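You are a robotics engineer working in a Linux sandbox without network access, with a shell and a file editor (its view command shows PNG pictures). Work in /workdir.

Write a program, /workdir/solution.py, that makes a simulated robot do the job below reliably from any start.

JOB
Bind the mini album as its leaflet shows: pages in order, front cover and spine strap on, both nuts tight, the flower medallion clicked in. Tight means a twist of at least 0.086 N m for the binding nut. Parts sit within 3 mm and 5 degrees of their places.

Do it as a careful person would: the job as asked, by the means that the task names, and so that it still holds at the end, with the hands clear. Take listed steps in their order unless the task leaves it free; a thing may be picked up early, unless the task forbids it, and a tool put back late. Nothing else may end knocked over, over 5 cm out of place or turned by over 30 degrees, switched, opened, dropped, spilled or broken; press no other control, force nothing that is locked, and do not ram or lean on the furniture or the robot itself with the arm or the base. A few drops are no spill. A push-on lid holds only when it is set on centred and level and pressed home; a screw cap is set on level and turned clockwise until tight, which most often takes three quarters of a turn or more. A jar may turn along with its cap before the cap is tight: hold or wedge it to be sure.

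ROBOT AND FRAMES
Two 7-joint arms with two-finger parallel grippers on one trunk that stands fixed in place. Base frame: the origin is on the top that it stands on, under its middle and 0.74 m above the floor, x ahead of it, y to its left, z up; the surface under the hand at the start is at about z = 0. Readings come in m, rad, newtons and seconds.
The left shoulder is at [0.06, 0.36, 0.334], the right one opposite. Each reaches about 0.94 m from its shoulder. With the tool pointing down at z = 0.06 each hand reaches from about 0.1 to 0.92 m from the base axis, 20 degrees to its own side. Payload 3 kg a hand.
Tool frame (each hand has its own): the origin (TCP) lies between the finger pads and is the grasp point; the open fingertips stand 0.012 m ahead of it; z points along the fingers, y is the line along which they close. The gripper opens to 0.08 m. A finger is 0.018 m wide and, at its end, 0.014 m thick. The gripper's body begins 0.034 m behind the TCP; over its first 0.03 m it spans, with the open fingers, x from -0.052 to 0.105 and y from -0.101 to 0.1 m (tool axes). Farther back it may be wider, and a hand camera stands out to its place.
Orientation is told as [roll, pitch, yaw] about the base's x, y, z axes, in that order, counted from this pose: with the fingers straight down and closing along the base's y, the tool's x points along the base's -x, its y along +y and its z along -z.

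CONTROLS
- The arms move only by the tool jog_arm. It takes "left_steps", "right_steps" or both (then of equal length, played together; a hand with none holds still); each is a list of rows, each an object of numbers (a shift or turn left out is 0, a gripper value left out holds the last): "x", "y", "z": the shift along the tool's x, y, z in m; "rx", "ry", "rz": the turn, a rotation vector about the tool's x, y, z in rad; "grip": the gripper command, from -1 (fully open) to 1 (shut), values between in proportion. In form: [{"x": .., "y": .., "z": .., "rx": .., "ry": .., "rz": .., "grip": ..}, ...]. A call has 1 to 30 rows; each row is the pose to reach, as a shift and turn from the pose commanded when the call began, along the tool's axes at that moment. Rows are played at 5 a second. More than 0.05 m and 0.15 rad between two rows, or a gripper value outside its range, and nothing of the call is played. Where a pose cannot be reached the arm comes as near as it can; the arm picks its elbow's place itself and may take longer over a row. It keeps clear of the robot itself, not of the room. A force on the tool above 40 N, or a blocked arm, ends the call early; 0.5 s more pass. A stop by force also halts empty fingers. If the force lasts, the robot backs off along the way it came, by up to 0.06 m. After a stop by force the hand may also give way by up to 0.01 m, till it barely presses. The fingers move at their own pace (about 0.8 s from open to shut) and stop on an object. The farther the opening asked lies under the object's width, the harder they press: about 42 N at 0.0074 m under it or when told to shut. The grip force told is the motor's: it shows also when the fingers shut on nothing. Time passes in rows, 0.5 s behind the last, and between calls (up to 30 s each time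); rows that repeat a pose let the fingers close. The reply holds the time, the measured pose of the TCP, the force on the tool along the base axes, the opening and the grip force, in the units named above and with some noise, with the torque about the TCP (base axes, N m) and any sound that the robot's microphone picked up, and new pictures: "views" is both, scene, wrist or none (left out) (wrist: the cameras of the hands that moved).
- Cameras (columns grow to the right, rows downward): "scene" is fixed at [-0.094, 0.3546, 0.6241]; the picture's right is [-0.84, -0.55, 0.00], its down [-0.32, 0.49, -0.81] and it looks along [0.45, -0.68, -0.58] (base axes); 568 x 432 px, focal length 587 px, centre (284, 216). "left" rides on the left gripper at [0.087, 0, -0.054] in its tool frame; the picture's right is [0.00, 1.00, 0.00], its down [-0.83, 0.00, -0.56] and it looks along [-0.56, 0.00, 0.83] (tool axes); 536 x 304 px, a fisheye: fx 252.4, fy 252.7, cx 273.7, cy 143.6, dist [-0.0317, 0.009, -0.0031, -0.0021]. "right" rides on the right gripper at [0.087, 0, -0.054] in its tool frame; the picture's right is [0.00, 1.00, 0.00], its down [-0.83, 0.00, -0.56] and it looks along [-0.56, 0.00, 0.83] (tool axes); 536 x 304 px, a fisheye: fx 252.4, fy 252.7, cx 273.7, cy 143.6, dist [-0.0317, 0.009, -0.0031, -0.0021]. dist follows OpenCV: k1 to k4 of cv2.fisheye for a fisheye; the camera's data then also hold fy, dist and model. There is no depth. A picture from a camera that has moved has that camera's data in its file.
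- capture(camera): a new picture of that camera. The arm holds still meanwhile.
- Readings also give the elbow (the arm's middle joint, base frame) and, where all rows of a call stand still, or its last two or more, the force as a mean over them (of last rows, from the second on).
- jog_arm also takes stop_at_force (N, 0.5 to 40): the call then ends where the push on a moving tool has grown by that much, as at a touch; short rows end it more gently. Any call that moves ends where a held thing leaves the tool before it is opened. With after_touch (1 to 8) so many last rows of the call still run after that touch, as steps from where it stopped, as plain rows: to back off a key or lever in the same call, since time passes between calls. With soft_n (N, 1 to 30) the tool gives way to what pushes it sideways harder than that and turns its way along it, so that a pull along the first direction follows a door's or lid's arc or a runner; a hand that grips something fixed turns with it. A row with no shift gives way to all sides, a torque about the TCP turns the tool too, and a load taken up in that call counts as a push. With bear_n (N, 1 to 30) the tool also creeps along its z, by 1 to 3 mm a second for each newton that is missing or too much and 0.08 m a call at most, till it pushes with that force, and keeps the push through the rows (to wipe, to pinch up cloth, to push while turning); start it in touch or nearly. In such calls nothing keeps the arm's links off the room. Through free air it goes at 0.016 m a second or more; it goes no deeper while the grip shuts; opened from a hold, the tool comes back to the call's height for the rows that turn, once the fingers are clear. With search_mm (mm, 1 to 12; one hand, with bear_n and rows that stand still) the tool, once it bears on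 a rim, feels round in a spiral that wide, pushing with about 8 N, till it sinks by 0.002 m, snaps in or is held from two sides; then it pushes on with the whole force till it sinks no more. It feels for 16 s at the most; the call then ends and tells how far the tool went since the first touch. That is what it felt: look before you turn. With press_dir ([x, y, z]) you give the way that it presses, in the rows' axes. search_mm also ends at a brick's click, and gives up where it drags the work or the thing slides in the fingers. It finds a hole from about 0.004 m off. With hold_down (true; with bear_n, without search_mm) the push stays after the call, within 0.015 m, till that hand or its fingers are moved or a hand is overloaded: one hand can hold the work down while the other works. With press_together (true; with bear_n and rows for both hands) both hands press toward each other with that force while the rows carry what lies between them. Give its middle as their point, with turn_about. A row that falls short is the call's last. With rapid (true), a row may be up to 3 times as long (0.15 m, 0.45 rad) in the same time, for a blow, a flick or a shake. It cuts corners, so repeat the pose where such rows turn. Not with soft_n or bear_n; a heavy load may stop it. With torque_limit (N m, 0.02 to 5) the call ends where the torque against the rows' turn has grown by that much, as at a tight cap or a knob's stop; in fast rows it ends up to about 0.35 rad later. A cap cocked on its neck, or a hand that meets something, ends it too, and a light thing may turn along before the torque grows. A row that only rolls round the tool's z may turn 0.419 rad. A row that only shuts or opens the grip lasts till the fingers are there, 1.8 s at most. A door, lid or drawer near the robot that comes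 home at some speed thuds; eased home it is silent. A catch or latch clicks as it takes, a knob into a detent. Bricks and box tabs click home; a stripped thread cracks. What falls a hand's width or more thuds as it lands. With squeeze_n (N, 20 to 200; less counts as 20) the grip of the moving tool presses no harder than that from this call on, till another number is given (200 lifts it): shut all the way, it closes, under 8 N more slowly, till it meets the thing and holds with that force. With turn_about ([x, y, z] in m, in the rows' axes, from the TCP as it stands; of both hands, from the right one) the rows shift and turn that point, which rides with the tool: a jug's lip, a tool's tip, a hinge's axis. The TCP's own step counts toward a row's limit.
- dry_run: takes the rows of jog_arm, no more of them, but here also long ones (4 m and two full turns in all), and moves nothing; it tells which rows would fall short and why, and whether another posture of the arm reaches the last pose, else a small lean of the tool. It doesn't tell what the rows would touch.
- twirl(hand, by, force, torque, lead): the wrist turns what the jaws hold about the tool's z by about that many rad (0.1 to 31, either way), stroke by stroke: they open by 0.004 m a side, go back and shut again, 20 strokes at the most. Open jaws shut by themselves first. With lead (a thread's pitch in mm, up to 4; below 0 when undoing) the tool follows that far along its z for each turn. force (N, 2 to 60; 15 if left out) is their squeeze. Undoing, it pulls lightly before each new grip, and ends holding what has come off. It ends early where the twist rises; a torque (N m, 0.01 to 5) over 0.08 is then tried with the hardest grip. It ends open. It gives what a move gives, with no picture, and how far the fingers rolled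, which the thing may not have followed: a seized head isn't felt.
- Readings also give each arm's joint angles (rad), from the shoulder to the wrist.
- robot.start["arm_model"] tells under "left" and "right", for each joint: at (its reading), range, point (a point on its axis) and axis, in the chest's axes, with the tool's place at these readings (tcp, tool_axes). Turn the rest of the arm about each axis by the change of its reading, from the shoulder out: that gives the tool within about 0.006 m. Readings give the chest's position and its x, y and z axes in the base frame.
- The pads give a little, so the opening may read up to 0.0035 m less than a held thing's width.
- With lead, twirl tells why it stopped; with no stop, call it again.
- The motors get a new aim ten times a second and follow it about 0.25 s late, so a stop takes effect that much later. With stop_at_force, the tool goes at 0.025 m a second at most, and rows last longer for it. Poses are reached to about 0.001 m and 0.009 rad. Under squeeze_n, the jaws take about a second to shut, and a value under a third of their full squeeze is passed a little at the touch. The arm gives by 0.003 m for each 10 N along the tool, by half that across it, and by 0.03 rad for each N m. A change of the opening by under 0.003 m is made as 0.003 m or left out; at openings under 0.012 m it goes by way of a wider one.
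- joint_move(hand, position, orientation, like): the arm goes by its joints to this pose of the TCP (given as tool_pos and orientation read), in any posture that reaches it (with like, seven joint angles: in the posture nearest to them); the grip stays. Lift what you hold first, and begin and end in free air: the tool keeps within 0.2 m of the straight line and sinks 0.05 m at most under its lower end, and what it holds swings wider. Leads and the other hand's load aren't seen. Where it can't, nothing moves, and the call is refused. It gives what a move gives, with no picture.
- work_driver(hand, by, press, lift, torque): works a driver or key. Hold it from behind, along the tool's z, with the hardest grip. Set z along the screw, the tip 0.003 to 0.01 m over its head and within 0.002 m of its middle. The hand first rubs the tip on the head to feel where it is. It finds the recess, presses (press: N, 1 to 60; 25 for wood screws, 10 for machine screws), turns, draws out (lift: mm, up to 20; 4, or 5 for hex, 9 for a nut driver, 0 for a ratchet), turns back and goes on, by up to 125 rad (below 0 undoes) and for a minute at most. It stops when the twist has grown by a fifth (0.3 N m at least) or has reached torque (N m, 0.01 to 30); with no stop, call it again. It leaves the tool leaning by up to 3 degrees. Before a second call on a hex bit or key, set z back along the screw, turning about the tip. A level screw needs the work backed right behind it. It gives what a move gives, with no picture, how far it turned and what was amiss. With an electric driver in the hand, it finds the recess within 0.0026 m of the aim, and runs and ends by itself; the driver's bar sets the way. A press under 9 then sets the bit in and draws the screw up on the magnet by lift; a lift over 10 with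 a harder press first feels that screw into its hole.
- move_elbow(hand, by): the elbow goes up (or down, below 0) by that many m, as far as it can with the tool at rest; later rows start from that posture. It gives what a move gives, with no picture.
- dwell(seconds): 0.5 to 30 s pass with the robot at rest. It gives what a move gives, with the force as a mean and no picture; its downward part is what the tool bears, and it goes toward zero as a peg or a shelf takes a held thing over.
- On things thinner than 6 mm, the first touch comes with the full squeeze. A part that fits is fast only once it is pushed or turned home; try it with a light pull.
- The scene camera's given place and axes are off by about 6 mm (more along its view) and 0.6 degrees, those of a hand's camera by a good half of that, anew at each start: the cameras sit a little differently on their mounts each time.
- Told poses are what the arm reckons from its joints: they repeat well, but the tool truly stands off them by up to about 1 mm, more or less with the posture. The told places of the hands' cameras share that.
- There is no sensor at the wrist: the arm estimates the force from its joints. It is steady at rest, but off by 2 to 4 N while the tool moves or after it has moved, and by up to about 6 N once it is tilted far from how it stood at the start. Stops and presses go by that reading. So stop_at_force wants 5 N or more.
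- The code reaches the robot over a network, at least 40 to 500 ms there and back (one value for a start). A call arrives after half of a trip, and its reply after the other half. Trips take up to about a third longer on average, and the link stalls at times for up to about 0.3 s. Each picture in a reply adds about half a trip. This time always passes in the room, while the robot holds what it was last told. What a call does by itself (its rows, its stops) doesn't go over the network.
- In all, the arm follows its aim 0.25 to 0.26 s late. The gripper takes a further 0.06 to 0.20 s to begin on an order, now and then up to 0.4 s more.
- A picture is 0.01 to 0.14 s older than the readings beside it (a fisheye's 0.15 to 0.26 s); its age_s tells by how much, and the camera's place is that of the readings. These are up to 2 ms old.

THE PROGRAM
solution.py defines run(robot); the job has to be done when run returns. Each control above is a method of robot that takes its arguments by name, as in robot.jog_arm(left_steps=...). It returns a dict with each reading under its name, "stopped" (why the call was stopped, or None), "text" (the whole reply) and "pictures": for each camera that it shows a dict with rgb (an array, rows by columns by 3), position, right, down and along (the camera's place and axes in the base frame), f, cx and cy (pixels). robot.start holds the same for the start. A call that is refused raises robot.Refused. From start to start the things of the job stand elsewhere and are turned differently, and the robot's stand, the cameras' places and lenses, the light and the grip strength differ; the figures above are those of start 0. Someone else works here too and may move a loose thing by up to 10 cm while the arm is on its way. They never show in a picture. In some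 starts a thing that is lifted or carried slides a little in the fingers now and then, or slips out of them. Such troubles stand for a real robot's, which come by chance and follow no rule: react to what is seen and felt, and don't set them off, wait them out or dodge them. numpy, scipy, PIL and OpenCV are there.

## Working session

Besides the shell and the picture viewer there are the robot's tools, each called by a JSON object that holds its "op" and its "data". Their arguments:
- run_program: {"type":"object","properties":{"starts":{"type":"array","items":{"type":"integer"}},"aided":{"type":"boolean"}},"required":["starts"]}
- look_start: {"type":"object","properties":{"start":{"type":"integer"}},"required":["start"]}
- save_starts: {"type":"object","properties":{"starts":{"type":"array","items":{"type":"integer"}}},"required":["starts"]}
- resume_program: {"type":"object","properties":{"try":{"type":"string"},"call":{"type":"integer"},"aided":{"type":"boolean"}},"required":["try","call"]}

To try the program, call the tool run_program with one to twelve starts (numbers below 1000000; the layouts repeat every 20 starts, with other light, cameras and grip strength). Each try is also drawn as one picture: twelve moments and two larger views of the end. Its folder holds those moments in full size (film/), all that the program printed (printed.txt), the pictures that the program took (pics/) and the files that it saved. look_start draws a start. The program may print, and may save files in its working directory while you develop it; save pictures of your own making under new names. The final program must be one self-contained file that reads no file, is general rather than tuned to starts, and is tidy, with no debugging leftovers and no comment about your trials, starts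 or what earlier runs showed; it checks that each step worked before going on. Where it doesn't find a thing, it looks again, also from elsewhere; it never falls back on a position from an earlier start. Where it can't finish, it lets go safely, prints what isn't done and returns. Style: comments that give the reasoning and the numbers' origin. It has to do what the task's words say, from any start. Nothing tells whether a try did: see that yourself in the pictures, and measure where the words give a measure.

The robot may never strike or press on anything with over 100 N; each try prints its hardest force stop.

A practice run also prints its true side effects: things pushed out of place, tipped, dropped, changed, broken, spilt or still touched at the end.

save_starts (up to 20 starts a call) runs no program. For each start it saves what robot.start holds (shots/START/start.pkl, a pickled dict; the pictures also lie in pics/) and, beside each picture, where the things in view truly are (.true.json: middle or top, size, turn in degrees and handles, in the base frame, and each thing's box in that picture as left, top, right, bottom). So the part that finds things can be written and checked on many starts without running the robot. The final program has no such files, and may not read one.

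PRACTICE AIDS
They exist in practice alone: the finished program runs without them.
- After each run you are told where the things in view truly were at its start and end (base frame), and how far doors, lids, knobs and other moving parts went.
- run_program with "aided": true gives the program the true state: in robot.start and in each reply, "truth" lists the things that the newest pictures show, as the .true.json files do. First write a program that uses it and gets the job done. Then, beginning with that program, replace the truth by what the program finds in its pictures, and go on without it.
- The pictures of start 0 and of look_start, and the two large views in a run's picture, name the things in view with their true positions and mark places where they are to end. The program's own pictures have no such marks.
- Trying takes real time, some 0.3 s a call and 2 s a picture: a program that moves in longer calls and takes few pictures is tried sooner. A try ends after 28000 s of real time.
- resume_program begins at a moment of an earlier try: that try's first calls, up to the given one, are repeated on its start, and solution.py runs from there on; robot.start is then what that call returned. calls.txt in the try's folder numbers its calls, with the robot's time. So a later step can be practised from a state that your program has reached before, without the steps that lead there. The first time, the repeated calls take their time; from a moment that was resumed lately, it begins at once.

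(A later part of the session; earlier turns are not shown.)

```bash
cd /workdir && cat s/c_tkit.py s/d_motion.py
```

```text
# ----------------------------------------------------------------------------------------- kit
# Sizes and colours were measured on the kit. A card's frame has x along its length and y toward
# its spine; every part's origin lies in the middle of its top face.

POSTS = np.array([[32, 21, 0], [-32, 21, 0]]) * MM  # on the back cover; also the cards' holes
POST_TIP = 0.024
SOCKET = np.array([0, -8, 0]) * MM  # the medallion's hole in the front cover
# Log ratios of red to green and of green to blue, with the grey top as neutral.
TINTS = {"red": (0.76, -0.06), "green": (-0.32, 0.28), "yellow": (0.24, 0.76),
         "purple": (0.32, -0.47), "navy": (-0.11, -0.22)}


def box(x, y0, y1, band=0):
    """Points of a rectangle, in mm; with `band`, of a strip that wide around it instead."""
    grid = np.mgrid[-x - band:x + band + 0.1, y0 - band:y1 + band + 0.1].reshape(2, -1).T
    outside = np.maximum(np.abs(grid[:, 0]) - x, np.maximum(y0 - grid[:, 1], grid[:, 1] - y1))
    return grid[outside > 1.5] if band else grid


def ring(inner, outer):
    grid = np.mgrid[-outer:outer + 0.1:0.5, -outer:outer + 0.1:0.5].reshape(2, -1).T
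    return grid[(np.hypot(*grid.T) >= inner) & (np.hypot(*grid.T) <= outer)]


@dataclass(eq=False)
class Part:
    name: str
    width: float  # between the fingers
    thickness: float
    rest: float  # height of its top where the kit presents it
    seat: float  # and in the finished album
    period: float  # the turn after which it looks the same; 0 if it is round
    shape: Shape  # for measuring it
    template: list  # for finding it: (cue, weight, points in mm)
    least: float  # template score below which it is not this part


def card(name, colour, motif, phase, thickness, seat):
    """A page or cover, printed with a staggered 12.5 mm lattice of light (+1) or dark motifs."""
    grid = np.array([(12.5 * row, 6.25 * (row % 2) + 12.5 * column)
                     for row in range(-3, 4) for column in range(-3, 3)]) + phase
    grid = grid[(grid[:, 1] > -23) & (grid[:, 1] < (8 if colour else 19))]
    if colour == "navy":  # no motifs in the medallion's ring
        grid = grid[np.hypot(grid[:, 0], grid[:, 1] + 8) > 21]
    spots = [(x, y, 3.2, motif, 1) for x, y in grid]
    # Edges and holes have depth, which shifts them in a slanted view; they count little.
    edges = outline(50, 29, 5, 3, 0.03)
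    template = [("dots", 0.5 * motif, grid), ("dots", -0.5 * motif, np.r_[grid + [6, 0], grid - [6, 0]])]
    if colour:  # the colour ends at the plain spine; the card waits on rails 0.016 high
        spots += [(x, 21, 2.8, -1, 0.03) for x in (-32, 32)]
        edges += line((-50, 12.5), (50, 12.5), 4, (0, 1), 0.03)
        template += [(colour, 0.7, box(48, -27, 10)), (colour, -0.7, box(50, -29, 12.5, 8))]
    else:
        template += [("pale", 0.6, box(46, -25, 25, 3.5)), ("pale", -0.6, box(50, -29, 29, 6))]
    rest = 0.016 + thickness if colour else seat
    return Part(name, 0.058, thickness, rest, seat, 2 * np.pi, Shape(spots, edges), template, 0.4)


BACK = card("back cover", None, -1, (0.25, 4.3), 0.0027, 0.0027)
CARDS = [  # in the order of the leaflet's steps 2 to 6
    card("red page", "red", 1, (0.55, -0.3), 0.0024, 0.0051),
    card("green page", "green", 1, (-0.9, -0.3), 0.0024, 0.0075),
    card("yellow page", "yellow", -1, (-0.9, -0.3), 0.0024, 0.0099),
    card("purple page", "purple", 1, (0.55, -0.3), 0.0024, 0.0123),
    card("front cover", "navy", 1, (-0.9, -0.3), 0.003, 0.0153)]
FRONT = CARDS[-1]
STRAP = Part("spine strap", 0.013, 0.002, 0.018, 0.0173, np.pi,
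             Shape([(x, 0, 3, -1, 1) for x in (-32, 32)], outline(45, 6.5, 8, 1, 0.3)),
             [("brass", 0.7, box(43, -5, 5)), ("brass", -0.8, box(45, -6.5, 6.5, 6)),
              ("dark", 0.5, np.r_[ring(0, 1.5) + [32, 0], ring(0, 1.5) - [32, 0]])], 0.7)
NUT = Part("binding nut", 0.016, 0.012, 0.020, 0.0293, 0,
           Shape([(0, 0, 2.6, -1, 1)], circle(0, 0, 7.7, 12, 0.2, z=-1)),  # its top is chamfered
           [("brass", 0.7, ring(3.5, 7)), ("brass", -0.8, ring(11, 14)), ("dark", 0.5, ring(0, 1.5))], 0.7)
MEDALLION = Part("flower medallion", 0.026, 0.0135, 0.0265, 0.0265, 0,
                 Shape([], circle(0, 0, 11, 24)),  # where its glass meets the rim
                 [("brass", 0.7, ring(11.3, 12.5)), ("brass", -0.6, ring(0, 9)), ("brass", -0.4, ring(16, 19)),
                  ("face", 0.7, ring(0, 9)), ("face", -0.5, ring(11.5, 13))], 0.55)


def cues(view, middle, half, z, cell):
    """Maps of what tells parts apart, seen from above on the plane at height z."""
    xs, ys = (np.arange(m - h, m + h, cell) for m, h in zip(middle, half))
    points = np.dstack([*np.meshgrid(xs, ys, indexing="ij"), np.full((len(xs), len(ys)), z)])
    shades, seen = view.sample(points)

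    def blur(image, size):
        return cv2.GaussianBlur(image, (0, 0), size * MM / cell)

    def ramp(value, span):
        return np.clip(value / span, 0, 1)

    light, tint = shades.mean(2), -np.diff(shades, axis=2)
    red, yellow = tint[..., 0], tint[..., 1]
    smooth, dots = blur(tint, 2), blur(light, 1.5) - blur(light, 4.5)
    maps = {name: np.exp(-((smooth - colour) ** 2).sum(2) / (0.45 * np.hypot(*colour)) ** 2)
            for name, colour in TINTS.items()}
    maps["dots"] = np.clip(dots / (2.5 * blur(np.abs(dots), 10) + 0.01), -1, 1)
    maps["pale"] = ramp(light - blur(light, 25) + yellow, 0.25)
    # Brass is yellow, or white where it mirrors a lamp.
    glare = ramp(light - blur(light, 12) - 0.1, 0.15) * ramp(0.2 - np.abs(red), 0.1)
    maps["brass"] = np.maximum(ramp(yellow - 0.22, 0.25) * (red > -0.05), glare)
    maps["dark"] = np.clip((blur(light, 3.5) - blur(light, 1)) / 0.2, -1, 1)
    maps["face"] = ramp(red - np.abs(yellow - 0.05) + 0.1, 0.15)  # pink flowers on grey
    return points, {name: (image * seen).astype(np.float32) for name, image in maps.items()}


def sweep(view, part, middle, half, z):
    """Level poses at which the part's template suits the picture: (score, pose), best first."""
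    cell = 2 if part.width > 0.03 else 1  # mm
    points, maps = cues(view, middle, half, z, cell * MM)
    size = int(max(np.abs(spots).max() for _, _, spots in part.template) * 1.2 / cell) + 2
    peaks = []
    for yaw in np.arange(0, max(part.period, 0.01), 0.04 * cell):
        kernels = {cue: np.zeros((2 * size + 1, 2 * size + 1), np.float32) for cue, _, _ in part.template}
        for cue, weight, spots in part.template:
            cells = np.round(spots @ frame([0, 0, 0, yaw])[:2, :2].T / cell).astype(int) + size
            np.add.at(kernels[cue], tuple(cells.T), weight / len(spots))
        score = sum(cv2.filter2D(maps[cue], -1, kernel, borderType=cv2.BORDER_CONSTANT)
                    for cue, kernel in kernels.items())
        tops = np.argwhere((score == cv2.dilate(score, np.ones((5, 5)))) & (score > part.least))
        peaks += [(score[i, j], np.r_[points[i, j], yaw]) for i, j in tops]
    kept = []
    for score, pose in sorted(peaks, key=lambda peak: -peak[0])[:300]:
        if all(gap(pose, other) > 8 * MM or abs(wrap(pose[3] - other[3])) > 0.4 for _, other in kept):
            kept.append((score, pose))
    return [(score, frame(pose)) for score, pose in kept[:4] if score > kept[0][0] - 0.4]


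def posts_stand(view, pose):
    """Whether the back cover's posts are on the side where this pose puts them."""
    def contrast(feet):
        shafts = apply(pose, feet[:, None] + np.outer(np.linspace(0.003, 0.019, 9), [0, 0, 1]))
        shades = view.sample(shafts)[0]
        return np.mean(shades[..., 0] - 2 * shades[..., 2])  # darker and yellower than the card
    return contrast(POSTS) > contrast(-POSTS)


def locate(view, part, middle, half, z):
    """Where the part may lie within `half` of `middle`: (merit, pose), best first."""
    # A card is large enough to show its height and tilt in one picture; the small parts are not.
    spread = [0.005, 0.005, 0.004, 0.1, 0.02, 0.02] if part.width > 0.03 else [0.005, 0.005, 1e-5, 0.1, 1e-5, 1e-5]
    found = []
    for score, guess in sweep(view, part, middle, half, z):
        pose, share = part.shape.fit([view], guess, spread)
        if share > 0.4 and (part is not BACK or posts_stand(view, pose)):
            found.append((score + share, pose))
    return sorted(found, key=lambda lead: -lead[0])

# ---------------------------------------------------------------------------------------- arms

TOOL_AXES = np.diag([-1.0, 1.0, -1.0])  # the tool's axes at yaw = pitch = roll = 0
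CARRY_Z = 0.065  # a held part clears the tallest kit part (0.035) and has little way to fall
HIGH_Z = 0.17  # fingertips clear the glue brush (0.122) of the kit next door
TIPS = 0.012  # the fingertips stand this far ahead of the TCP
TOUCH = 8  # N; the force reading is off by up to 4 N in motion
# Lowest corners of the camera and of the gripper's body, from the robot's data sheet.
BODY = np.array([[-0.105, 0, 0.042], [-0.05, 0.05, 0.04], [-0.05, -0.05, 0.04],
                 [0, 0.1, 0.034], [0, -0.1, 0.034], [0.052, 0, 0.034]])


class Arm:
    """One arm: its kinematics, routes that the robot has checked, and moves to given poses."""

    def __init__(self, robot, side):
        self.robot, self.side, self.reading = robot, side, robot.start
        model = robot.start["arm_model"][side]
        chest = np.array(robot.start["chest position"])
        self.zero, self.limits = np.array(model["at"]), np.array(model["range"])
        self.axes, self.pivots = np.array(model["axis"]), np.array(model["point"]) + chest
        self.tcp, self.tool = np.array(model["tcp"]) + chest, np.array(model["tool_axes"]).T
        self.base = self.pivots[0, :2]
        self.row = None  # frame of the leftmost card on the rails, once it has been seen
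        self.pose = self.unwind(self.measured())  # the commanded pose, which rows start from

    def read(self, name):
        return self.reading[f"{self.side}_{name}"]

    def measured(self):
        return np.r_[self.read("tool_pos"), self.read("orientation")[::-1]]

    def wrist_roll(self, pose):
        """Joint 7 for this pose, with the elbow upright and the tool about vertical."""
        away = pose[:2] - self.base
        return self.axes[0, 2] * (np.arctan2(away[1], away[0]) - pose[3])

    def unwind(self, pose):
        """The same pose with the one yaw, of those a full turn apart, that suits joint 7."""
        pose = np.array(pose, float)
        off = self.wrist_roll(pose) - self.limits[6].mean()
        pose[3] += self.axes[0, 2] * (off - wrap(off))
        return pose

    def chain(self, joints):
        """TCP, tool axes, and each joint's axis and pivot at these joint angles."""
        turns = Rotation.from_rotvec(self.axes * (joints - self.zero)[:, None]).as_matrix()
        turn, shift, axes, pivots = np.eye(3), np.zeros(3), [], []
        for axis, pivot, own in zip(self.axes, self.pivots, turns):
            axes.append(turn @ axis)
            pivots.append(turn @ pivot + shift)
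            shift, turn = turn @ (pivot - own @ pivot) + shift, turn @ own
        return turn @ self.tcp + shift, turn @ self.tool, np.array(axes), np.array(pivots)

    def at_ease(self, pose):
        """Whether the pose is reached with the elbow upright and no joint near its end.

        Near a joint's end the controller swings the elbow out, blind to the room.
        """
        roll = self.wrist_roll(pose)
        joints = np.array([roll + self.axes[0, 2] * pose[3], 0.3, 0, 2.0, 0, 1.0, roll])
        wanted, free = frame(pose)[:3, :3] @ TOOL_AXES, [0, 1, 3, 4, 5, 6]
        for _ in range(25):
            tcp, tool, axes, pivots = self.chain(joints)
            miss = np.r_[pose[:3] - tcp, Rotation.from_matrix(wanted @ tool.T).as_rotvec()]
            if np.linalg.norm(miss) < 2 * MM:
                room = np.minimum(joints - self.limits[:, 0], self.limits[:, 1] - joints)
                return room.min() > 0.05 and room[6] > 0.25 and joints[3] > 0.55
            jacobian = np.c_[np.cross(axes, tcp - pivots), axes].T[:, free]
            step = np.linalg.solve(jacobian.T @ jacobian + 1e-4 * np.eye(6), jacobian.T @ miss)
            joints[free] += step * min(1, 0.5 / np.abs(step).max())
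        return False

    def has_room(self, pose):
        """Whether the hand keeps clear of the robot's mast and bases and of the tall things."""
        body, wrist = apply(frame(pose), BODY), apply(frame(pose), [0, 0, 0.27])
        other = self.base * [1, -1]
        if gap(wrist, other) < 0.21 or gap(pose, (0, 0)) < 0.11:
            return False
        # The radii are those at which the robot refuses a move, plus 5 mm.
        for centre, radius in (((0, 0), 0.04), (self.base, 0.115), (other, 0.115)):
            if pose[2] < HIGH_Z and min(gap(point, centre) for point in body) < radius:
                return False
        if self.row is None:
            return True
        # The leaflet leans away from 0.074 beyond the cards' middles, by 27 degrees. The glue
        # brush stands from 0.1 left of the row.
        x, y, _ = apply(np.linalg.inv(self.row), body).T
        z = body[:, 2]
        return bool(np.all((x < 0.06 + 0.5 * z) & ((y < 0.085) | (x < 0.003) | (z > 0.135))))

    def can(self, *poses):
        return all(self.has_room(pose) and self.at_ease(self.unwind(pose)) for pose in poses)

    def rows(self, poses):
        """Rows for jog_arm; a turn keeps growing beyond half a turn instead of flipping."""
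        axes = frame(self.pose)[:3, :3] @ TOOL_AXES
        rows, last = [], np.zeros(3)
        for pose in poses:
            turn = Rotation.from_matrix(axes.T @ frame(pose)[:3, :3] @ TOOL_AXES).as_rotvec()
            other = turn * (1 - 2 * np.pi / max(np.linalg.norm(turn), 1e-9))
            last = min(turn, other, key=lambda t: np.linalg.norm(t - last))
            values = np.r_[axes.T @ (pose[:3] - self.pose[:3]), last]
            rows.append(dict(zip(("x", "y", "z", "rx", "ry", "rz"), map(float, values))))
        return rows

    def clear(self, poses):
        """The robot's own word on whether it can follow these poses without meeting itself."""
        try:
            reply = self.robot.dry_run(**{self.side + "_steps": self.rows(poses)})
        except self.robot.Refused:
            return False
        return "fall short" not in reply["text"]

    def ways(self, start, goal):
        """Ways from pose to pose: up, across and down; they differ in where the hand turns."""
        z = max(CARRY_Z, min(max(start[2], goal[2]), HIGH_Z))
        a, b = at_height(start, max(start[2], z)), at_height(goal, max(goal[2], z))
        radius = min(0.33, gap(a, self.base), gap(b, self.base))
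        # The hand is 0.2 m wide, so it turns on the half of the way that is farther from the
        # leaflets, which stand beyond the pages.
        late = a[0] > b[0]
        for begin, end, bulge in ((0.5, 1, 0), (0.25, 0.75, 0), (0.5, 0.75, 0.06), (0.25, 0.5, 0.06)):
            if not late:
                begin, end = 1 - end, 1 - begin
            way = [a]
            for part in (0.25, 0.5, 0.75, 1):
                place = a[:3] + part * (b[:3] - a[:3])
                room = max(0, 0.27 - place[0])  # bulge away from the mast, never up to the pages
                place[0] += min(bulge, room) * (part < 1)
                away = place[:2] - self.base
                place[:2] = self.base + away * max(1, radius / np.linalg.norm(away))
                turned = np.clip((part - begin) / (end - begin), 0, 1)
                way.append(np.r_[place, a[3:] + turned * (b[3:] - a[3:])])
            yield way + [goal]

    def route(self, *goals):
        """A checked list of poses that visits the goals in turn, or None."""
        goals = [self.unwind(goal) for goal in goals]
        if not self.can(*goals):
            return None
        path = [self.pose]
        for goal in goals:
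            way = next((w for w in self.ways(path[-1], goal)
                        if self.can(*w[1:]) and self.clear(path[1:] + w)), None)
            if way is None:
                return None
            path += way
        return path[1:]

    def jog(self, poses, grips=None, **options):
        """Play up to 30 poses; returns whether the last one was commanded without a stop."""
        rows = self.rows(poses)
        for row, opening in zip(rows, grips or []):
            if opening is not None:
                row["grip"] = float(np.clip(1 - 2 * opening / 0.08, -1, 1))
        self.reading = self.robot.jog_arm(**{self.side + "_steps": rows}, **options)
        # A press may leave the tool some millimetres short of its aim, but never sideways.
        done = not self.reading["stopped"] and gap(self.measured(), poses[-1]) < 6 * MM
        done = done and abs(self.measured()[2] - poses[-1][2]) < 15 * MM
        if done:
            self.pose = np.array(poses[-1], float)
        else:
            self.pose = self.unwind(self.measured())
        return done

    def move(self, *goals, step=0.04, opening=None, **options):
        """Straight moves through the goals, in rows of at most `step` and 0.13 rad."""
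        poses, last = [], self.pose
        for goal in goals:
            change = np.array(goal) - last
            count = int(np.ceil(max(np.linalg.norm(change[:3]) / step, np.linalg.norm(change[3:]) / 0.13)))
            poses += [last + change * (i + 1) / count for i in range(count)]
            last = np.array(goal, float)
        poses.append(last)
        return all(self.jog(poses[i:i + 30], [opening], **options) for i in range(0, len(poses), 30))

    def travel(self, goal, opening=None):
        """Go to a pose by a checked route; returns whether the hand got there."""
        path = self.route(goal)
        return path is not None and self.move(*path, opening=opening)

    def park(self):
        """Out of the other arm's way: high up, straight ahead of the own shoulder."""
        home = np.r_[0.40, self.base[1], 0.50, 0, 0, 0]
        return np.linalg.norm(self.pose - home) < 0.01 or self.travel(home)
```

```bash
cd /workdir && cat s/e_hand.py s/f_job.py s/y_debug.py s/z_1.py
```

```text
class Hand(Arm):
    """An arm with its camera and gripper."""

    def __init__(self, robot, side):
        super().__init__(robot, side)
        self.mount = np.zeros(6)  # the camera's error on its mount; see calibrate
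        self.load = None  # the part in the fingers
        self.held = None  # and its pose in the hand's frame

    def look(self):
        # A picture is up to 0.26 s old, so the arm has to be at rest for a moment first.
        self.reading = self.robot.dwell(seconds=0.5)
        return View(self.robot.capture(camera=self.side)["pictures"][self.side], self.measured(), self.mount)

    def calibrate(self, sightings):
        """Find the mount at which each card stays in one place, level and at its known height.

        `sightings` maps a card to a list of (view, pose).
        """
        cards = [(frame(np.r_[pose_of(seen[0][1])[:2], part.rest, pose_of(seen[0][1])[3]]),
                  [view for view, _ in seen], [part.shape.matches(view, pose) for view, pose in seen])
                 for part, seen in sightings.items()]
        views = {view for _, seen_in, _ in cards for view in seen_in}

        def residuals(x):
            for view in views:
                view.remount(x[:6])
            return np.concatenate([misfit(seen_in, found, pose @ frame(change))
                                   for (pose, seen_in, found), change in zip(cards, x[6:].reshape(-1, 4))])

        # The data sheet puts the mount's error at some 4 mm and 6 mrad.
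        self.mount = solve(residuals, [0.004] * 3 + [0.006] * 3 + [0.02, 0.02, 0.0001, 0.1] * len(cards))[:6]

    def approach(self, goal, *lifts):
        """Come down in steps to the last of these heights over the goal.

        Joint friction leaves the hand up to 0.7 mm off, much the same while it keeps moving one
        way, so each step makes up for the error of the one before.
        """
        bias = np.zeros(6)
        for lift in lifts:
            aim = self.unwind(at_height(goal, goal[2] + lift))
            if not self.move(aim - bias, step=0.015, stop_at_force=TOUCH):
                raise Trouble("the hand met something on its way down")
            bias += wrap(self.measured() - aim)
        return self.unwind(goal) - bias

    def rise(self, z=CARRY_Z):
        if self.pose[2] < z:
            self.move(at_height(self.pose, min(z, self.pose[2] + 0.012)), step=0.004)
            self.move(at_height(self.pose, z), step=0.02)

    def shut(self, squeeze):
        """Close the fingers; returns their opening."""
        self.jog([self.pose] * 4, [0], squeeze_n=squeeze)
        return self.read("opening")

    def open(self, width):
        self.jog([self.pose] * 2, [width])
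        self.load = None

# ----------------------------------------------------------------------------------------- job

PAGE_GRIP = -0.004  # between the rails (0.018 from a card's middle), a little away from the brush
# TCP over a part's top while it is held. The fingertips then end 5 mm under the top of a flat
# part, and 3.5 mm over a nut's foot, which lets it be set on a post beside the strap's ridge.
OVER = {NUT: 0.0035, MEDALLION: 0.007, STRAP: 0.0075}


def opening_for(part):
    return part.width + 0.014


def grasps(part):
    """Poses of the hand in the frame of a part that it holds, the plainest first."""
    over = OVER.get(part, 0.007)
    if part.period > np.pi:
        return [frame([PAGE_GRIP, 0, over])]
    if part.period:
        return [frame([0, 0, over, yaw]) for yaw in (0, np.pi)]
    # A pitched finger reaches lower with the corner of its 18 mm wide end.
    return [frame([0, 0, over + TIPS * (np.cos(pitch) - 1) + 0.009 * abs(np.sin(pitch)), yaw, pitch])
            for pitch in (0, -0.25, 0.3, 0.55) for yaw in np.arange(24) * np.pi / 12]


def level(pose, z):
    """The frame at the same place and yaw, level and at height z."""
    x, y, _, yaw, _, _ = pose_of(pose)
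    return frame([x, y, z, yaw])


def hover(pose):
    return at_height(pose, max(CARRY_Z, pose[2] + 0.04))


class Job:
    def __init__(self, robot):
        self.robot = robot
        self.hands = self.left, self.right = Hand(robot, "left"), Hand(robot, "right")
        self.leads = {}  # for each loose part: where it may lie, likeliest first
        self.album = None  # the album's frame, on the table
        self.top = BACK  # the card that lies uppermost on it
        self.views = []

    def go(self, hand, pose, opening=None):
        other = self.right if hand is self.left else self.left
        if not (other.park() and hand.travel(pose, opening)):
            raise Trouble(f"the {hand.side} hand finds no way to {np.round(pose[:4], 2).tolist()}")

    # ----- finding things

    def views_from(self, hand, poses):
        views = []
        for pose in poses:
            try:
                self.go(hand, np.r_[pose, 0], 0.08)
                views.append(hand.look())
            except Trouble as trouble:
                print("Skipping a viewpoint:", trouble)
        return views

    @staticmethod
    def scan(views, part, z):
        """Sightings of a part in wide views: (merit, view, pose), best first."""
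        return sorted(((merit, view, pose) for view in views
                       for merit, pose in locate(view, part, (0.3, view.place[1]), (0.24, 0.3), z)),
                      key=lambda sighting: -sighting[0])

    def first_look(self, hand, poses):
        """Look round with one hand, and calibrate its camera on the cards that it sees."""
        views, sightings = self.views_from(hand, poses), {}
        for part in [BACK] + CARDS:
            seen = [(view, pose) for merit, view, pose in self.scan(views, part, part.rest) if merit > 1.8]
            seen = [(view, pose) for view, pose in seen if self.same(pose, seen[0][1])]
            if seen:
                sightings[part] = seen
        if not sightings:
            raise Trouble(f"the {hand.side} camera sees no card")
        hand.calibrate(sightings)
        for view in views:
            view.remount(hand.mount)
        self.views += views
        for part, ((view, pose), *_) in sightings.items():
            self.leads.setdefault(part, [part.shape.fit([view], pose, LOOSE)[0]])

    @staticmethod
    def same(a, b):
        return gap(a[:2, 3], b[:2, 3]) < 0.011 and abs(pose_of(np.linalg.inv(a) @ b)[3]) < 0.1

    def survey(self):
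        for hand in self.hands:
            hand.park()
        self.first_look(self.left, [(0.30, 0.06, 0.2, 0, 0.5), (0.35, 0, 0.18, 0, 0.15), (0.35, -0.25, 0.18, 0, 0.15),
                                    (0.29, -0.27, 0.2, 0, 0.5), (0.28, -0.1, 0.2, 0, 0.5), (0.29, -0.15, 0.19, -1.5, 0.2),
                                    (0.22, -0.12, 0.19, -2.7, 0.2)])
        row = sorted((self.leads[part][0] for part in CARDS if part in self.leads), key=lambda pose: pose[1, 3])
        for hand in self.hands:
            hand.row = row[-1]
        y = row[0][1, 3]
        self.first_look(self.right, [(0.33, y + 0.06, 0.2, 0, 0.5), (0.35, y + 0.16, 0.18, 0, 0.15),
                                     (0.33, y + 0.28, 0.19, 0, 0.35), (0.3, y + 0.3, 0.19, 1.4, 0.2)])
        self.album = level(self.leads.pop(BACK)[0], 0)
        for part in (STRAP, MEDALLION, NUT):
            leads = []
            for _, _, pose in self.scan(self.views, part, part.rest):
                if all(gap(pose[:2, 3], other[:2, 3]) > 0.012 for other in leads):
                    leads.append(pose)
            self.leads[part] = leads[:4]

    def see_album(self, view):
        found = locate(view, self.top, self.album[:2, 3], (0.16, 0.16), self.top.seat)
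        if not found or found[0][0] < 1.6:
            raise Trouble("the album is not where it was")
        pose, _ = self.top.shape.fit([view], level(found[0][1], self.top.seat), [0.005, 0.005, 0.0003, 0.1, 0.002, 0.002])
        moved = gap(pose[:2, 3], self.album[:2, 3]) > 0.015
        self.album = level(pose, 0)
        return moved

    def look_at_album(self, hand, yaw):
        """A close picture of the whole album, from beside it if a held card would hide it."""
        over = frame(np.r_[self.album[:3, 3], yaw])
        for side in (0.09, -0.09) if hand.load in CARDS else (0, 0.05, -0.05):
            for ahead in (0.02, 0):
                pose = np.r_[apply(over, [ahead, side, CARRY_Z]), yaw, 0, 0]
                if hand.can(pose):
                    self.go(hand, pose)
                    return hand.look()
        raise Trouble("the album cannot be looked at")

    def seat(self, part):
        place = {STRAP: POSTS.mean(0), MEDALLION: SOCKET}.get(part, np.zeros(3))
        return self.album @ frame(np.r_[place[:2], part.seat])

    # ----- picking up

    def pick(self, hand, part, grasp):
        pose = self.leads[part][0]
        self.go(hand, hover(pose_of(pose @ grasp)), opening_for(part))
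        found = locate(hand.look(), part, pose[:2, 3], (0.15, 0.15), pose[2, 3])
        if not found:
            raise Trouble(f"the {part.name} is not where it was")
        seen = found[0][1]
        if part.period < 4:
            turn = pose_of(np.linalg.inv(seen) @ pose)[3]
            seen = seen @ frame([0, 0, 0, np.round(turn / part.period) * part.period if part.period else turn])
        self.leads[part][0] = seen
        if gap(seen[:2, 3], pose[:2, 3]) > 0.015:
            raise Trouble(f"the {part.name} has been moved")
        goal = pose_of(level(seen, seen[2, 3]) @ grasp)
        hand.approach(goal, 0.02, 0.008, 0)
        if abs(hand.shut(20) + MM - part.width) > 0.003:
            hand.open(opening_for(part))
            hand.rise()
            raise Trouble(f"the fingers missed the {part.name}")
        hand.load, hand.held = part, np.linalg.inv(frame(hand.measured())) @ seen
        self.check_load(hand, hand.look())
        hand.rise()

    def check_load(self, hand, view):
        """Measure the part in the fingers anew; returns how far it has shifted."""
        part = hand.load
        spread = LOOSE if part.width > 0.03 else [0.001, 0.003, 0.0003, 0.05, 0.005, 0.005]
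        pose, share = part.shape.fit([view], view.hand @ hand.held, spread)
        held = np.linalg.inv(view.hand) @ pose
        shift = np.linalg.norm(apply(held, POSTS) - apply(hand.held, POSTS), axis=1).max()
        hand.held = held
        return shift

    # ----- pages, cover and strap

    def thread(self, hand):
        part = hand.load
        yaw = pose_of(self.seat(part) @ np.linalg.inv(hand.held))[3]
        view = self.look_at_album(hand, yaw)
        self.check_load(hand, view)
        if self.see_album(view):
            raise Trouble("the album has been moved")
        goal = pose_of(self.seat(part) @ np.linalg.inv(hand.held))
        entry = POST_TIP + 0.002 + part.thickness - part.seat
        self.go(hand, at_height(goal, CARRY_Z))
        goal = hand.approach(goal, entry + 0.012, entry + 0.005, entry)
        self.check_load(hand, hand.look())
        z = max(part.seat - part.thickness + 0.002, 0.0095) + TIPS
        ok = hand.move(at_height(goal, z), step=0.0015, stop_at_force=TOUCH)
        if self.check_load(hand, hand.look()) > 0.0015 or not ok:
            hand.rise()
            raise Trouble(f"the {part.name} missed the posts")
        hand.open(opening_for(part))
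        hand.rise()
        if part in CARDS:
            self.top = part

    def options(self, part):
        return [(hand, grasp) for hand in self.hands for grasp in grasps(part)
                if hand.can(pose_of(self.leads[part][0] @ grasp), pose_of(self.seat(part) @ grasp))]

    def stack(self, part):
        hand, grasp = self.options(part)[0]
        self.pick(hand, part, grasp)
        self.thread(hand)


LOOSE = [0.005, 0.005, 0.004, 0.1, 0.02, 0.02]

# ---- debugging only
import pickle, json, time, os
LOG=open('log.txt','w')
def log(*a): print(*a,file=LOG,flush=True)
def mm(x): return np.round(np.asarray(x)*1000,1).tolist()
TRUTH={}; COUNT=[0]
def tnote(rep):
    seen={}
    for t in rep.get('truth') or []: seen.setdefault(t['name'],[]).append(t)
    TRUTH.update(seen)
def tshow(*names): return [(n[:12],t['centre'],t['yaw']+90,t['tilt']) for n in names for t in TRUTH.get(n,[])]
def _look(self):
    self.reading=self.robot.dwell(seconds=0.5)
    rep=self.robot.capture(camera=self.side); tnote(rep); COUNT[0]+=1
    pickle.dump(dict(pic=rep['pictures'][self.side],truth=rep.get('truth'),cmd=self.pose,side=self.side,meas=self.measured(),mount=self.mount,held=self.held,load=self.load and self.load.name),open('v%03d.pkl'%COUNT[0],'wb'))
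    log('  v%03d'%COUNT[0],'t%.0f'%self.reading['time'],self.side,mm(self.measured()),'q3 %.2f'%self.read('joint angles')[2],'open',self.read('opening'),'F',self.read('contact_force'))
    return View(rep['pictures'][self.side],self.measured(),self.mount)
Hand.look=_look
def spy(cls,name,show):
    f=getattr(cls,name)
    def g(self,*a,**k):
        r=f(self,*a,**k); log(name,*show(self,r,*a)); return r
    setattr(cls,name,g)
spy(Hand,'calibrate',lambda s,r,a:(mm(s.mount),{p.name[:3]:len(v) for p,v in a.items()}))
spy(Job,'check_load',lambda s,r,h,v:(h.load and h.load.name,mm(pose_of(h.held)),mm(r or 0)))
spy(Job,'see_album',lambda s,r,*a:(mm(pose_of(s.album)[[0,1,3]]),r,tshow('album back cover')))
_jog=Arm.jog
def jog(self,poses,grips=None,**o):
    r=_jog(self,poses,grips,**o)
    extra=[l for l in self.reading['text'].split('\n') if not l.startswith(('left','right','chest','time','stops'))]
    if not r or extra: log('  JOG',r,self.reading['stopped'],mm(poses[-1]),mm(self.measured()),extra)
    return r
Arm.jog=jog

def run(robot):
    tnote(robot.start); J=Job(robot); t=time.time(); J.survey(); log('cpu',time.time()-t)
    for p,l in J.leads.items(): log(p.name,[mm(pose_of(x)[:4]) for x in l])
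    log(mm(pose_of(J.album)),TRUTH)
    for part in CARDS+[STRAP]:
        J.stack(part)
        J.see_album(J.look_at_album(J.left,pose_of(J.album)[3]))
```

```bash
cd /workdir && cat tools.py dev.py lay.py; python lay.py; cat runs/026_start30/log.txt | tail -50
```

```text
import pickle, json, numpy as np, cv2
def load(s): return pickle.load(open(f'/workdir/shots/{s}/start.pkl','rb'))
def truth(s):
    out={}
    for c in ['scene','right','left']:
        for t in json.load(open(f'/workdir/shots/{s}/pics/000_{c}.true.json'))['things']:
            out[(t['name'],tuple(t['centre']))]=t
    return list(out.values())
def save(name,rgb,k=1):
    if k!=1: rgb=cv2.resize(rgb,None,fx=k,fy=k,interpolation=cv2.INTER_CUBIC)
    cv2.imwrite(name,np.ascontiguousarray(rgb[:,:,::-1]) if rgb.ndim==3 else rgb)
def montage(ims,n):
    h=max(i.shape[0] for i in ims); w=max(i.shape[1] for i in ims)
    rows=(len(ims)+n-1)//n
    M=np.zeros((rows*h,n*w,3),np.uint8)
    for k,i in enumerate(ims):
        if i.ndim==2: i=np.dstack([i]*3)
        M[k//n*h:k//n*h+i.shape[0],k%n*w:k%n*w+i.shape[1]]=i
    return M
import glob
def last(pat='*'): return sorted(glob.glob(f'/workdir/runs/*start{pat}'))[-1]
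def pk(d,n): return pickle.load(open(f'{d}/{n}.pkl','rb'))
def show(d,names,n=3,k=1.2,out='v/a.png',crop=None):
    ims=[]
    for x in names:
        p=list(pk(d,x)['pictures'].values())[0]; im=p['rgb']
        if 'dist' in p: im=im[::-1,::-1]
        if crop: im=im[crop[0]:crop[1],crop[2]:crop[3]]
        im=cv2.resize(im,None,fx=k,fy=k,interpolation=cv2.INTER_CUBIC); cv2.putText(im,x,(5,20),0,0.6,(255,255,0),2); ims.append(im)
    save(out,montage(ims,n))
def showc(d,names,n=3,k=1.0,out='/workdir/v/a.png'):
    ims=[]
    for x in names:
        try: p=pk(d,x)['pic']
        except Exception as e: continue
        im=p['rgb'][::-1,::-1]
        im=cv2.resize(im,None,fx=k,fy=k,interpolation=cv2.INTER_CUBIC); cv2.putText(im,x,(5,20),0,0.6,(255,255,0),2); ims.append(im)
    save(out,montage(ims,n))
from tools import *
import os,re
for f in sorted(glob.glob('/workdir/s/[a-c]_*.py')): exec(open(f).read())
RUNS=sorted(glob.glob('/workdir/runs/015_*')+glob.glob('/workdir/runs/02[01]_*'))
NAMES=['green','purple','navy','yellow','red']
def TT(d):
    T=json.load(open(d+'/T.json')); o={}
    P=sorted(T['album page']+T['album front cover'],key=lambda t:-t['centre'][1])
    def f(t,z): return frame([t['centre'][0],t['centre'][1],z,np.radians(t['yaw']+90)])
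    for n,t in zip(NAMES,P): o[n]=[f(t,.019 if n=='navy' else .0184)]
    o['back']=[f(T['album back cover'][0],.0027)]
    o['nut']=[f(t,.020) for t in T.get('binding nut',[])]
    o['strap']=[f(T['spine strap'][0],.018)]
    o['medallion']=[f(t,t['centre'][2]+.007) for t in T['flower medallion'][:1]]
    return o
def views(d,pat='.*'):
    for f in sorted(glob.glob(d+'/*.pkl')):
        n=os.path.basename(f)[:-4]
        if re.fullmatch(pat,n): yield n,pk(d,n)
def rgb8(sh): return np.clip(np.exp(sh)-12,0,255).astype(np.uint8)

def V(p,m=np.zeros(6)): return View(p['pic'],p.get('meas',p.get('cmd')),m)
np.set_printoptions(precision=2,suppress=True,linewidth=170)
def PV(d,n):
    p=pk(d,n); return V(p,p['mount'])
def run_dir(n,s=''): return sorted(glob.glob('/workdir/runs/%03d_*%s'%(n,s)))[0]
from tools import *
for s in range(20):
    T=truth(s); o=f'L{s:2d}'
    def g(n): return [t for t in T if t['name']==n]
    for n,k in (('album back cover','B'),('album front cover','F'),('binding nut','N'),('spine strap','S'),('flower medallion','M')):
        seen=[]
        for t in g(n):
            c=t['centre']
            if any(np.hypot(c[0]-q[0],c[1]-q[1])<.004 for q in seen): continue
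            seen.append(c)
            o+=f" {k}({c[0]:.3f},{c[1]:.3f}"+(f",{(t['yaw']+90+180)%360-180:.0f})" if k in 'BFS' else ')')
    print(o)
L 0 B(0.261,-0.221,-173) F(0.429,-0.251,2) N(0.224,-0.385) N(0.225,-0.431) S(0.203,-0.059,25) M(0.224,-0.105)
L 1 B(0.266,-0.117,168) F(0.434,-0.126,2) N(0.178,-0.249) N(0.207,-0.284) S(0.234,0.051,7) M(0.241,0.001)
L 2 B(0.163,-0.083,-4) F(0.308,-0.121,0) N(0.105,-0.170) N(0.117,-0.218) S(0.163,0.062,21) M(0.181,0.016)
L 3 B(0.271,-0.089,-24) F(0.435,-0.128,0) N(0.273,-0.221) N(0.284,-0.286) S(0.303,0.081,-7) M(0.297,0.031)
L 4 B(0.245,-0.128,13) F(0.433,-0.161,3) N(0.292,-0.248) N(0.293,-0.298) S(0.162,0.034,28) M(0.186,-0.010)
L 5 B(0.189,-0.060,-12) F(0.321,-0.150,2) N(0.108,-0.160) N(0.097,-0.195) S(0.134,0.087,-3) M(0.132,0.037)
L 6 B(0.201,-0.082,29) F(0.381,-0.111,2) N(0.210,-0.233) N(0.190,-0.278) S(0.222,0.081,-10) M(0.213,0.032)
L 7 B(0.232,-0.121,-2) F(0.370,-0.138,-2) S(0.214,0.071,-36) M(0.185,0.030)
L 8 B(0.240,-0.078,8) F(0.370,-0.152,3) S(0.199,0.094,-3) M(0.197,0.044)
L 9 B(0.231,-0.104,73) F(0.384,-0.116,-2) N(0.250,-0.224) N(0.245,-0.305) S(0.202,0.106,-26) M(0.180,0.061)
L10 B(0.259,-0.169,2) F(0.409,-0.157,0) N(0.214,-0.291) N(0.240,-0.334) S(0.263,-0.023,21) M(0.281,-0.070)
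L11 B(0.187,-0.067,-25) F(0.364,-0.093,-1) S(0.165,0.085,8) M(0.172,0.035)
L12 B(0.128,-0.079,-108) F(0.327,-0.072,-1) S(0.188,0.117,-20) M(0.171,0.070)
L13 B(0.179,-0.071,-162) F(0.377,-0.065,2) N(0.143,-0.167) N(0.110,-0.225) S(0.203,0.090,-26) M(0.181,0.046)
L14 B(0.230,-0.324,-94) F(0.427,-0.340,-3) N(0.223,-0.507) N(0.219,-0.536) S(0.244,-0.139,27) M(0.267,-0.183)
L15 B(0.292,-0.173,-5) F(0.437,-0.164,0) N(0.197,-0.255) N(0.204,-0.305) S(0.153,-0.031,4) M(0.166,-0.071)
L16 B(0.278,-0.112,-9) F(0.431,-0.164,4) N(0.300,-0.232) N(0.280,-0.277) S(0.247,0.048,4) M(0.243,-0.015)
L17 B(0.283,-0.132,1) F(0.423,-0.160,3) N(0.300,-0.224) N(0.274,-0.267) S(0.184,0.007,-14) M(0.172,-0.042)
L18 B(0.232,-0.115,8) F(0.361,-0.073,-1) N(0.203,-0.205) N(0.210,-0.254) S(0.182,0.072,17) M(0.197,0.025)
L19 B(0.159,-0.081,10) F(0.326,-0.154,-4) N(0.123,-0.171) N(0.119,-0.221) S(0.170,0.124,-20) M(0.153,0.077)
  v008 t72 right [330.2, -273.5, 200.0, 4.0, 501.0, 5.0] q3 0.44 open 0.08 F [0.3, 2.1, -1.9]
  v009 t75 right [349.7, -173.5, 179.7, -2.0, 148.0, -2.0] q3 0.66 open 0.08 F [0.0, 0.8, -1.3]
  v010 t78 right [330.2, -53.6, 190.4, -5.0, 349.0, -3.0] q3 0.79 open 0.08 F [-0.1, 1.0, -2.1]
  v011 t83 right [300.5, -33.9, 190.4, 1398.0, 201.0, 5.0] q3 0.83 open 0.08 F [-0.7, 1.8, -1.4]
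calibrate [3.2, -0.1, 1.1, -1.9, 0.6, 1.2] {'bac': 1, 'red': 3, 'gre': 4, 'yel': 3, 'pur': 3, 'fro': 1}
cpu 118.49548268318176
red page [[408.0, -333.6, 18.9, -4.0]]
green page [[409.4, 18.5, 18.0, -3.4]]
yellow page [[408.9, -246.3, 17.7, -1.4]]
purple page [[409.1, -69.4, 18.3, -3.7]]
front cover [[408.7, -157.5, 19.0, -6.6]]
spine strap [[262.2, -23.6, 18.0, 369.3], [277.2, -17.6, 18.0, 357.5], [249.0, -29.4, 18.0, 374.0], [409.3, -312.6, 18.0, 3136.4]]
flower medallion [[281.5, -72.5, 26.5, -37.6], [528.1, -102.0, 26.5, 75.7]]
binding nut [[240.9, -333.8, 20.0, -0.0], [213.7, -290.7, 20.0, -0.0], [456.2, 180.7, 20.0, -0.0], [233.9, -35.5, 20.0, -0.0]]
[258.6, -169.3, 0.0, 25.1, 0.0, 0.0] {'album back cover': [{'name': 'album back cover', 'centre': [0.259, -0.169, 0.012], 'size': [0.058, 0.1, 0.024], 'yaw': -88.0, 'tilt': 0, 'foot_top_z': [0.0, 0.024]}], 'album page': [{'name': 'album page', 'centre': [0.409, -0.333, 0.017], 'size': [0.058, 0.1, 0.002], 'yaw': -90.0, 'tilt': 0, 'foot_top_z': [0.016, 0.019]}, {'name': 'album page', 'centre': [0.409, 0.019, 0.017], 'size': [0.058, 0.1, 0.002], 'yaw': -90.0, 'tilt': 0, 'foot_top_z': [0.016, 0.019]}, {'name': 'album page', 'centre': [0.409, -0.245, 0.017], 'size': [0.058, 0.1, 0.002], 'yaw': -90.0, 'tilt': 0, 'foot_top_z': [0.016, 0.019]}, {'name': 'album page', 'centre': [0.409, -0.069, 0.017], 'size': [0.058, 0.1, 0.002], 'yaw': -90.0, 'tilt': 0, 'foot_top_z': [0.016, 0.019]}], 'album front cover': [{'name': 'album front cover', 'centre': [0.409, -0.157, 0.018], 'size': [0.058, 0.1, 0.003], 'yaw': -90.0, 'tilt': 0, 'foot_top_z': [0.016, 0.019]}], 'spine strap': [{'name': 'spine strap', 'centre': [0.263, -0.023, 0.021], 'size': [0.013, 0.09, 0.009], 'yaw': -69.0, 'tilt': 0, 'foot_top_z': [0.016, 0.025]}], 'binding nut':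 [{'name': 'binding nut', 'centre': [0.214, -0.291, 0.014], 'size': [0.016, 0.016, 0.012], 'yaw': 121.0, 'tilt': 0, 'foot_top_z': [0.008, 0.02]}, {'name': 'binding nut', 'centre': [0.24, -0.334, 0.014], 'size': [0.016, 0.016, 0.012], 'yaw': 121.0, 'tilt': 0, 'foot_top_z': [0.008, 0.02]}], 'flower medallion': [{'name': 'flower medallion', 'centre': [0.281, -0.07, 0.02], 'size': [0.026, 0.026, 0.013], 'yaw': -69.0, 'tilt': 0, 'foot_top_z': [0.013, 0.027]}], 'brush glue': [{'name': 'brush glue', 'centre': [0.445, 0.12, 0.068], 'size': [0.016, 0.016, 0.108], 'yaw': -90.0, 'tilt': 0, 'foot_top_z': [0.014, 0.122]}], 'navy card back': [{'name': 'navy card back', 'centre': [0.452, 0.19, 0.019], 'size': [0.038, 0.038, 0.001], 'yaw': -90.0, 'tilt': 0, 'foot_top_z': [0.018, 0.019]}], 'album leaflet': [{'name': 'album leaflet', 'centre': [0.609, -0.24, 0.133], 'size': [0.42, 0.193, 0.265], 'yaw': -87.0, 'tilt': 0, 'foot_top_z': [0.0, 0.265]}], 'charm leaflet': [{'name': 'charm leaflet', 'centre': [0.634, 0.36, 0.133], 'size': [0.42, 0.193, 0.265], 'yaw': -90.0, 'tilt': 0, 'foot_top_z': [0.0, 0.265]}], 'inked core': [{'name': 'inked core', 'centre': [0.38, 0.12, 0.02], 'size': [0.038, 0.038, 0.003], 'yaw': -90.0, 'tilt': 0, 'foot_top_z': [0.018, 0.021]}], 'nut board': [{'name': 'nut board', 'centre': [0.227, -0.313, 0.004], 'size': [0.1, 0.07, 0.008], 'yaw': -59.0, 'tilt': 0, 'foot_top_z': [0.0, 0.008]}], 'glass cabochon': [{'name': 'glass cabochon', 'centre': [0.3, 0.12, 0.018], 'size': [0.038, 0.038, 0.007], 'yaw': -90.0, 'tilt': 0, 'foot_top_z': [0.014, 0.021]}], 'trim board': [{'name': 'trim board', 'centre': [0.272, -0.048, 0.008], 'size': [0.1, 0.11, 0.016], 'yaw': -69.0, 'tilt': 0, 'foot_top_z': [0.0, 0.016]}], 'brass bezel': [{'name': 'brass bezel', 'centre': [0.309, 0.19, 0.012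], 'size': [0.043, 0.062, 0.008], 'yaw': -90.0, 'tilt': 0, 'foot_top_z': [0.008, 0.016]}], 'right layer board': [{'name': 'right layer board', 'centre': [0.375, 0.155, 0.022], 'size': [0.14, 0.215, 0.044], 'yaw': -90.0, 'tilt': 0, 'foot_top_z': [0.0, 0.044]}], 'page board': [{'name': 'page board', 'centre': [0.409, -0.157, 0.008], 'size': [0.44, 0.1, 0.016], 'yaw': -90.0, 'tilt': 0, 'foot_top_z': [0.0, 0.016]}]}
  v012 t124 left [404.2, -333.9, 66.3, -3.0, 2.0, 0.0] q3 0.59 open 0.0719 F [0.5, -0.6, -1.9]
  v013 t131 left [404.6, -332.8, 24.7, -5.0, 2.0, 2.0] q3 0.56 open 0.057 F [0.6, 0.5, 0.0]
check_load red page [4.1, 0.4, -6.5, -3.2, -3.1, -3.7] 0.7
  v014 t138 left [276.4, -79.4, 65.1, 28.0, 2.0, -2.0] q3 0.68 open 0.057 F [2.1, -1.8, -1.7]
check_load red page [4.1, 0.3, -6.6, -3.9, -2.5, -2.4] 0.1
see_album [259.1, -169.0, 25.2] False [('album back c', [0.259, -0.169, 0.012], 2.0, 0)]
  v015 t145 left [254.7, -169.2, 34.8, 37.0, 4.0, 2.0] q3 0.60 open 0.057 F [0.9, -0.6, 0.5]
check_load red page [3.9, 0.4, -6.4, -3.9, -1.3, -0.9] 0.3
  v016 t148 left [255.4, -169.0, 21.4, 28.0, 4.0, 2.0] q3 0.57 open 0.057 F [1.3, 1.4, 0.3]
check_load red page [4.0, 0.3, -6.4, -3.2, -2.1, -1.8] 0.1
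  v017 t156 left [279.2, -169.0, 65.0, 28.0, 4.0, 2.0] q3 0.65 open 0.0722 F [1.4, -1.2, 0.0]
see_album [259.6, -168.5, 24.9] False [('album back c', [0.259, -0.169, 0.012], 2.0, 0)]
  v018 t160 left [405.5, 18.2, 64.9, -2.0, 0.0, -4.0] q3 0.66 open 0.0722 F [0.6, -1.2, -0.7]
  v019 t168 left [405.5, 19.1, 24.3, -2.0, 0.0, -2.0] q3 0.53 open 0.0573 F [-0.2, -1.8, 0.2]
check_load green page [3.9, 0.5, -6.0, -3.0, -1.8, -0.4] 0.7
  v020 t174 left [276.8, -77.7, 64.5, 25.0, -2.0, 0.0] q3 0.67 open 0.0573 F [1.3, -1.7, -1.0]
check_load green page [4.1, 0.4, -6.2, -4.1, -2.9, 1.9] 0.3
see_album [259.5, -168.6, 23.9] False [('album back c', [0.259, -0.169, 0.012], 2.0, 0)]
  v021 t181 left [255.2, -169.3, 34.4, 28.0, 7.0, 2.0] q3 0.61 open 0.0573 F [0.5, -2.4, 0.0]
check_load green page [4.0, 0.3, -6.2, -3.7, -2.7, 3.6] 0.2
  v022 t185 left [255.7, -169.0, 21.5, 28.0, -4.0, -2.0] q3 0.57 open 0.0573 F [1.3, -1.3, 1.2]
check_load green page [4.0, 0.4, -6.1, -3.2, -2.7, 3.7] 0.1
  v023 t192 left [279.2, -168.6, 65.3, 28.0, -4.0, -2.0] q3 0.64 open 0.0725 F [0.2, 0.3, 0.1]
see_album [259.5, -168.8, 23.8] False [('album back c', [0.259, -0.169, 0.012], 2.0, 0)]
  v024 t195 left [404.5, -245.8, 65.0, 2.0, -5.0, -4.0] q3 0.60 open 0.0725 F [0.1, -0.7, 1.7]
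  v025 t203 left [404.7, -245.1, 25.0, 2.0, 7.0, 1.0] q3 0.56 open 0.057 F [1.0, -1.0, 0.6]
check_load yellow page [4.5, 0.4, -6.6, -6.0, -9.0, -0.7] 0.3
  v026 t209 left [276.6, -78.7, 65.5, 26.0, -2.0, -4.0] q3 0.68 open 0.057 F [1.0, -0.1, 0.8]
check_load yellow page [4.2, 0.6, -8.2, 1.0, -46.1, -0.1] 2.8
see_album [259.3, -168.6, 23.1] False [('album back c', [0.259, -0.169, 0.012], 2.0, 0)]
  v027 t216 left [255.6, -169.2, 36.4, 26.0, 47.0, 2.0] q3 0.64 open 0.057 F [0.1, -1.0, 0.6]
check_load yellow page [4.9, 0.5, -8.5, -0.3, -51.4, 0.3] 0.8
  JOG False stopped in row 11 (left hand): the force on the tool changed by as much as was asked; the commanded pose now lies on the row's line, as far along as the tool got [255.8, -168.7, 21.5, 17.3, 46.5, -0.8] [255.8, -169.8, 24.4, 17.0, 42.0, 5.0] ["stopped in row 11 (left hand): the force on the tool changed by as much as was asked; the commanded pose now lies on the row's line, as far along as the tool got"]
  v028 t220 left [255.6, -170.0, 24.5, 17.0, 42.0, 5.0] q3 0.61 open 0.057 F [0.7, -1.3, 2.0]
check_load yellow page [3.9, 0.5, -8.3, -0.5, -152.4, 16.0] 4.0
```

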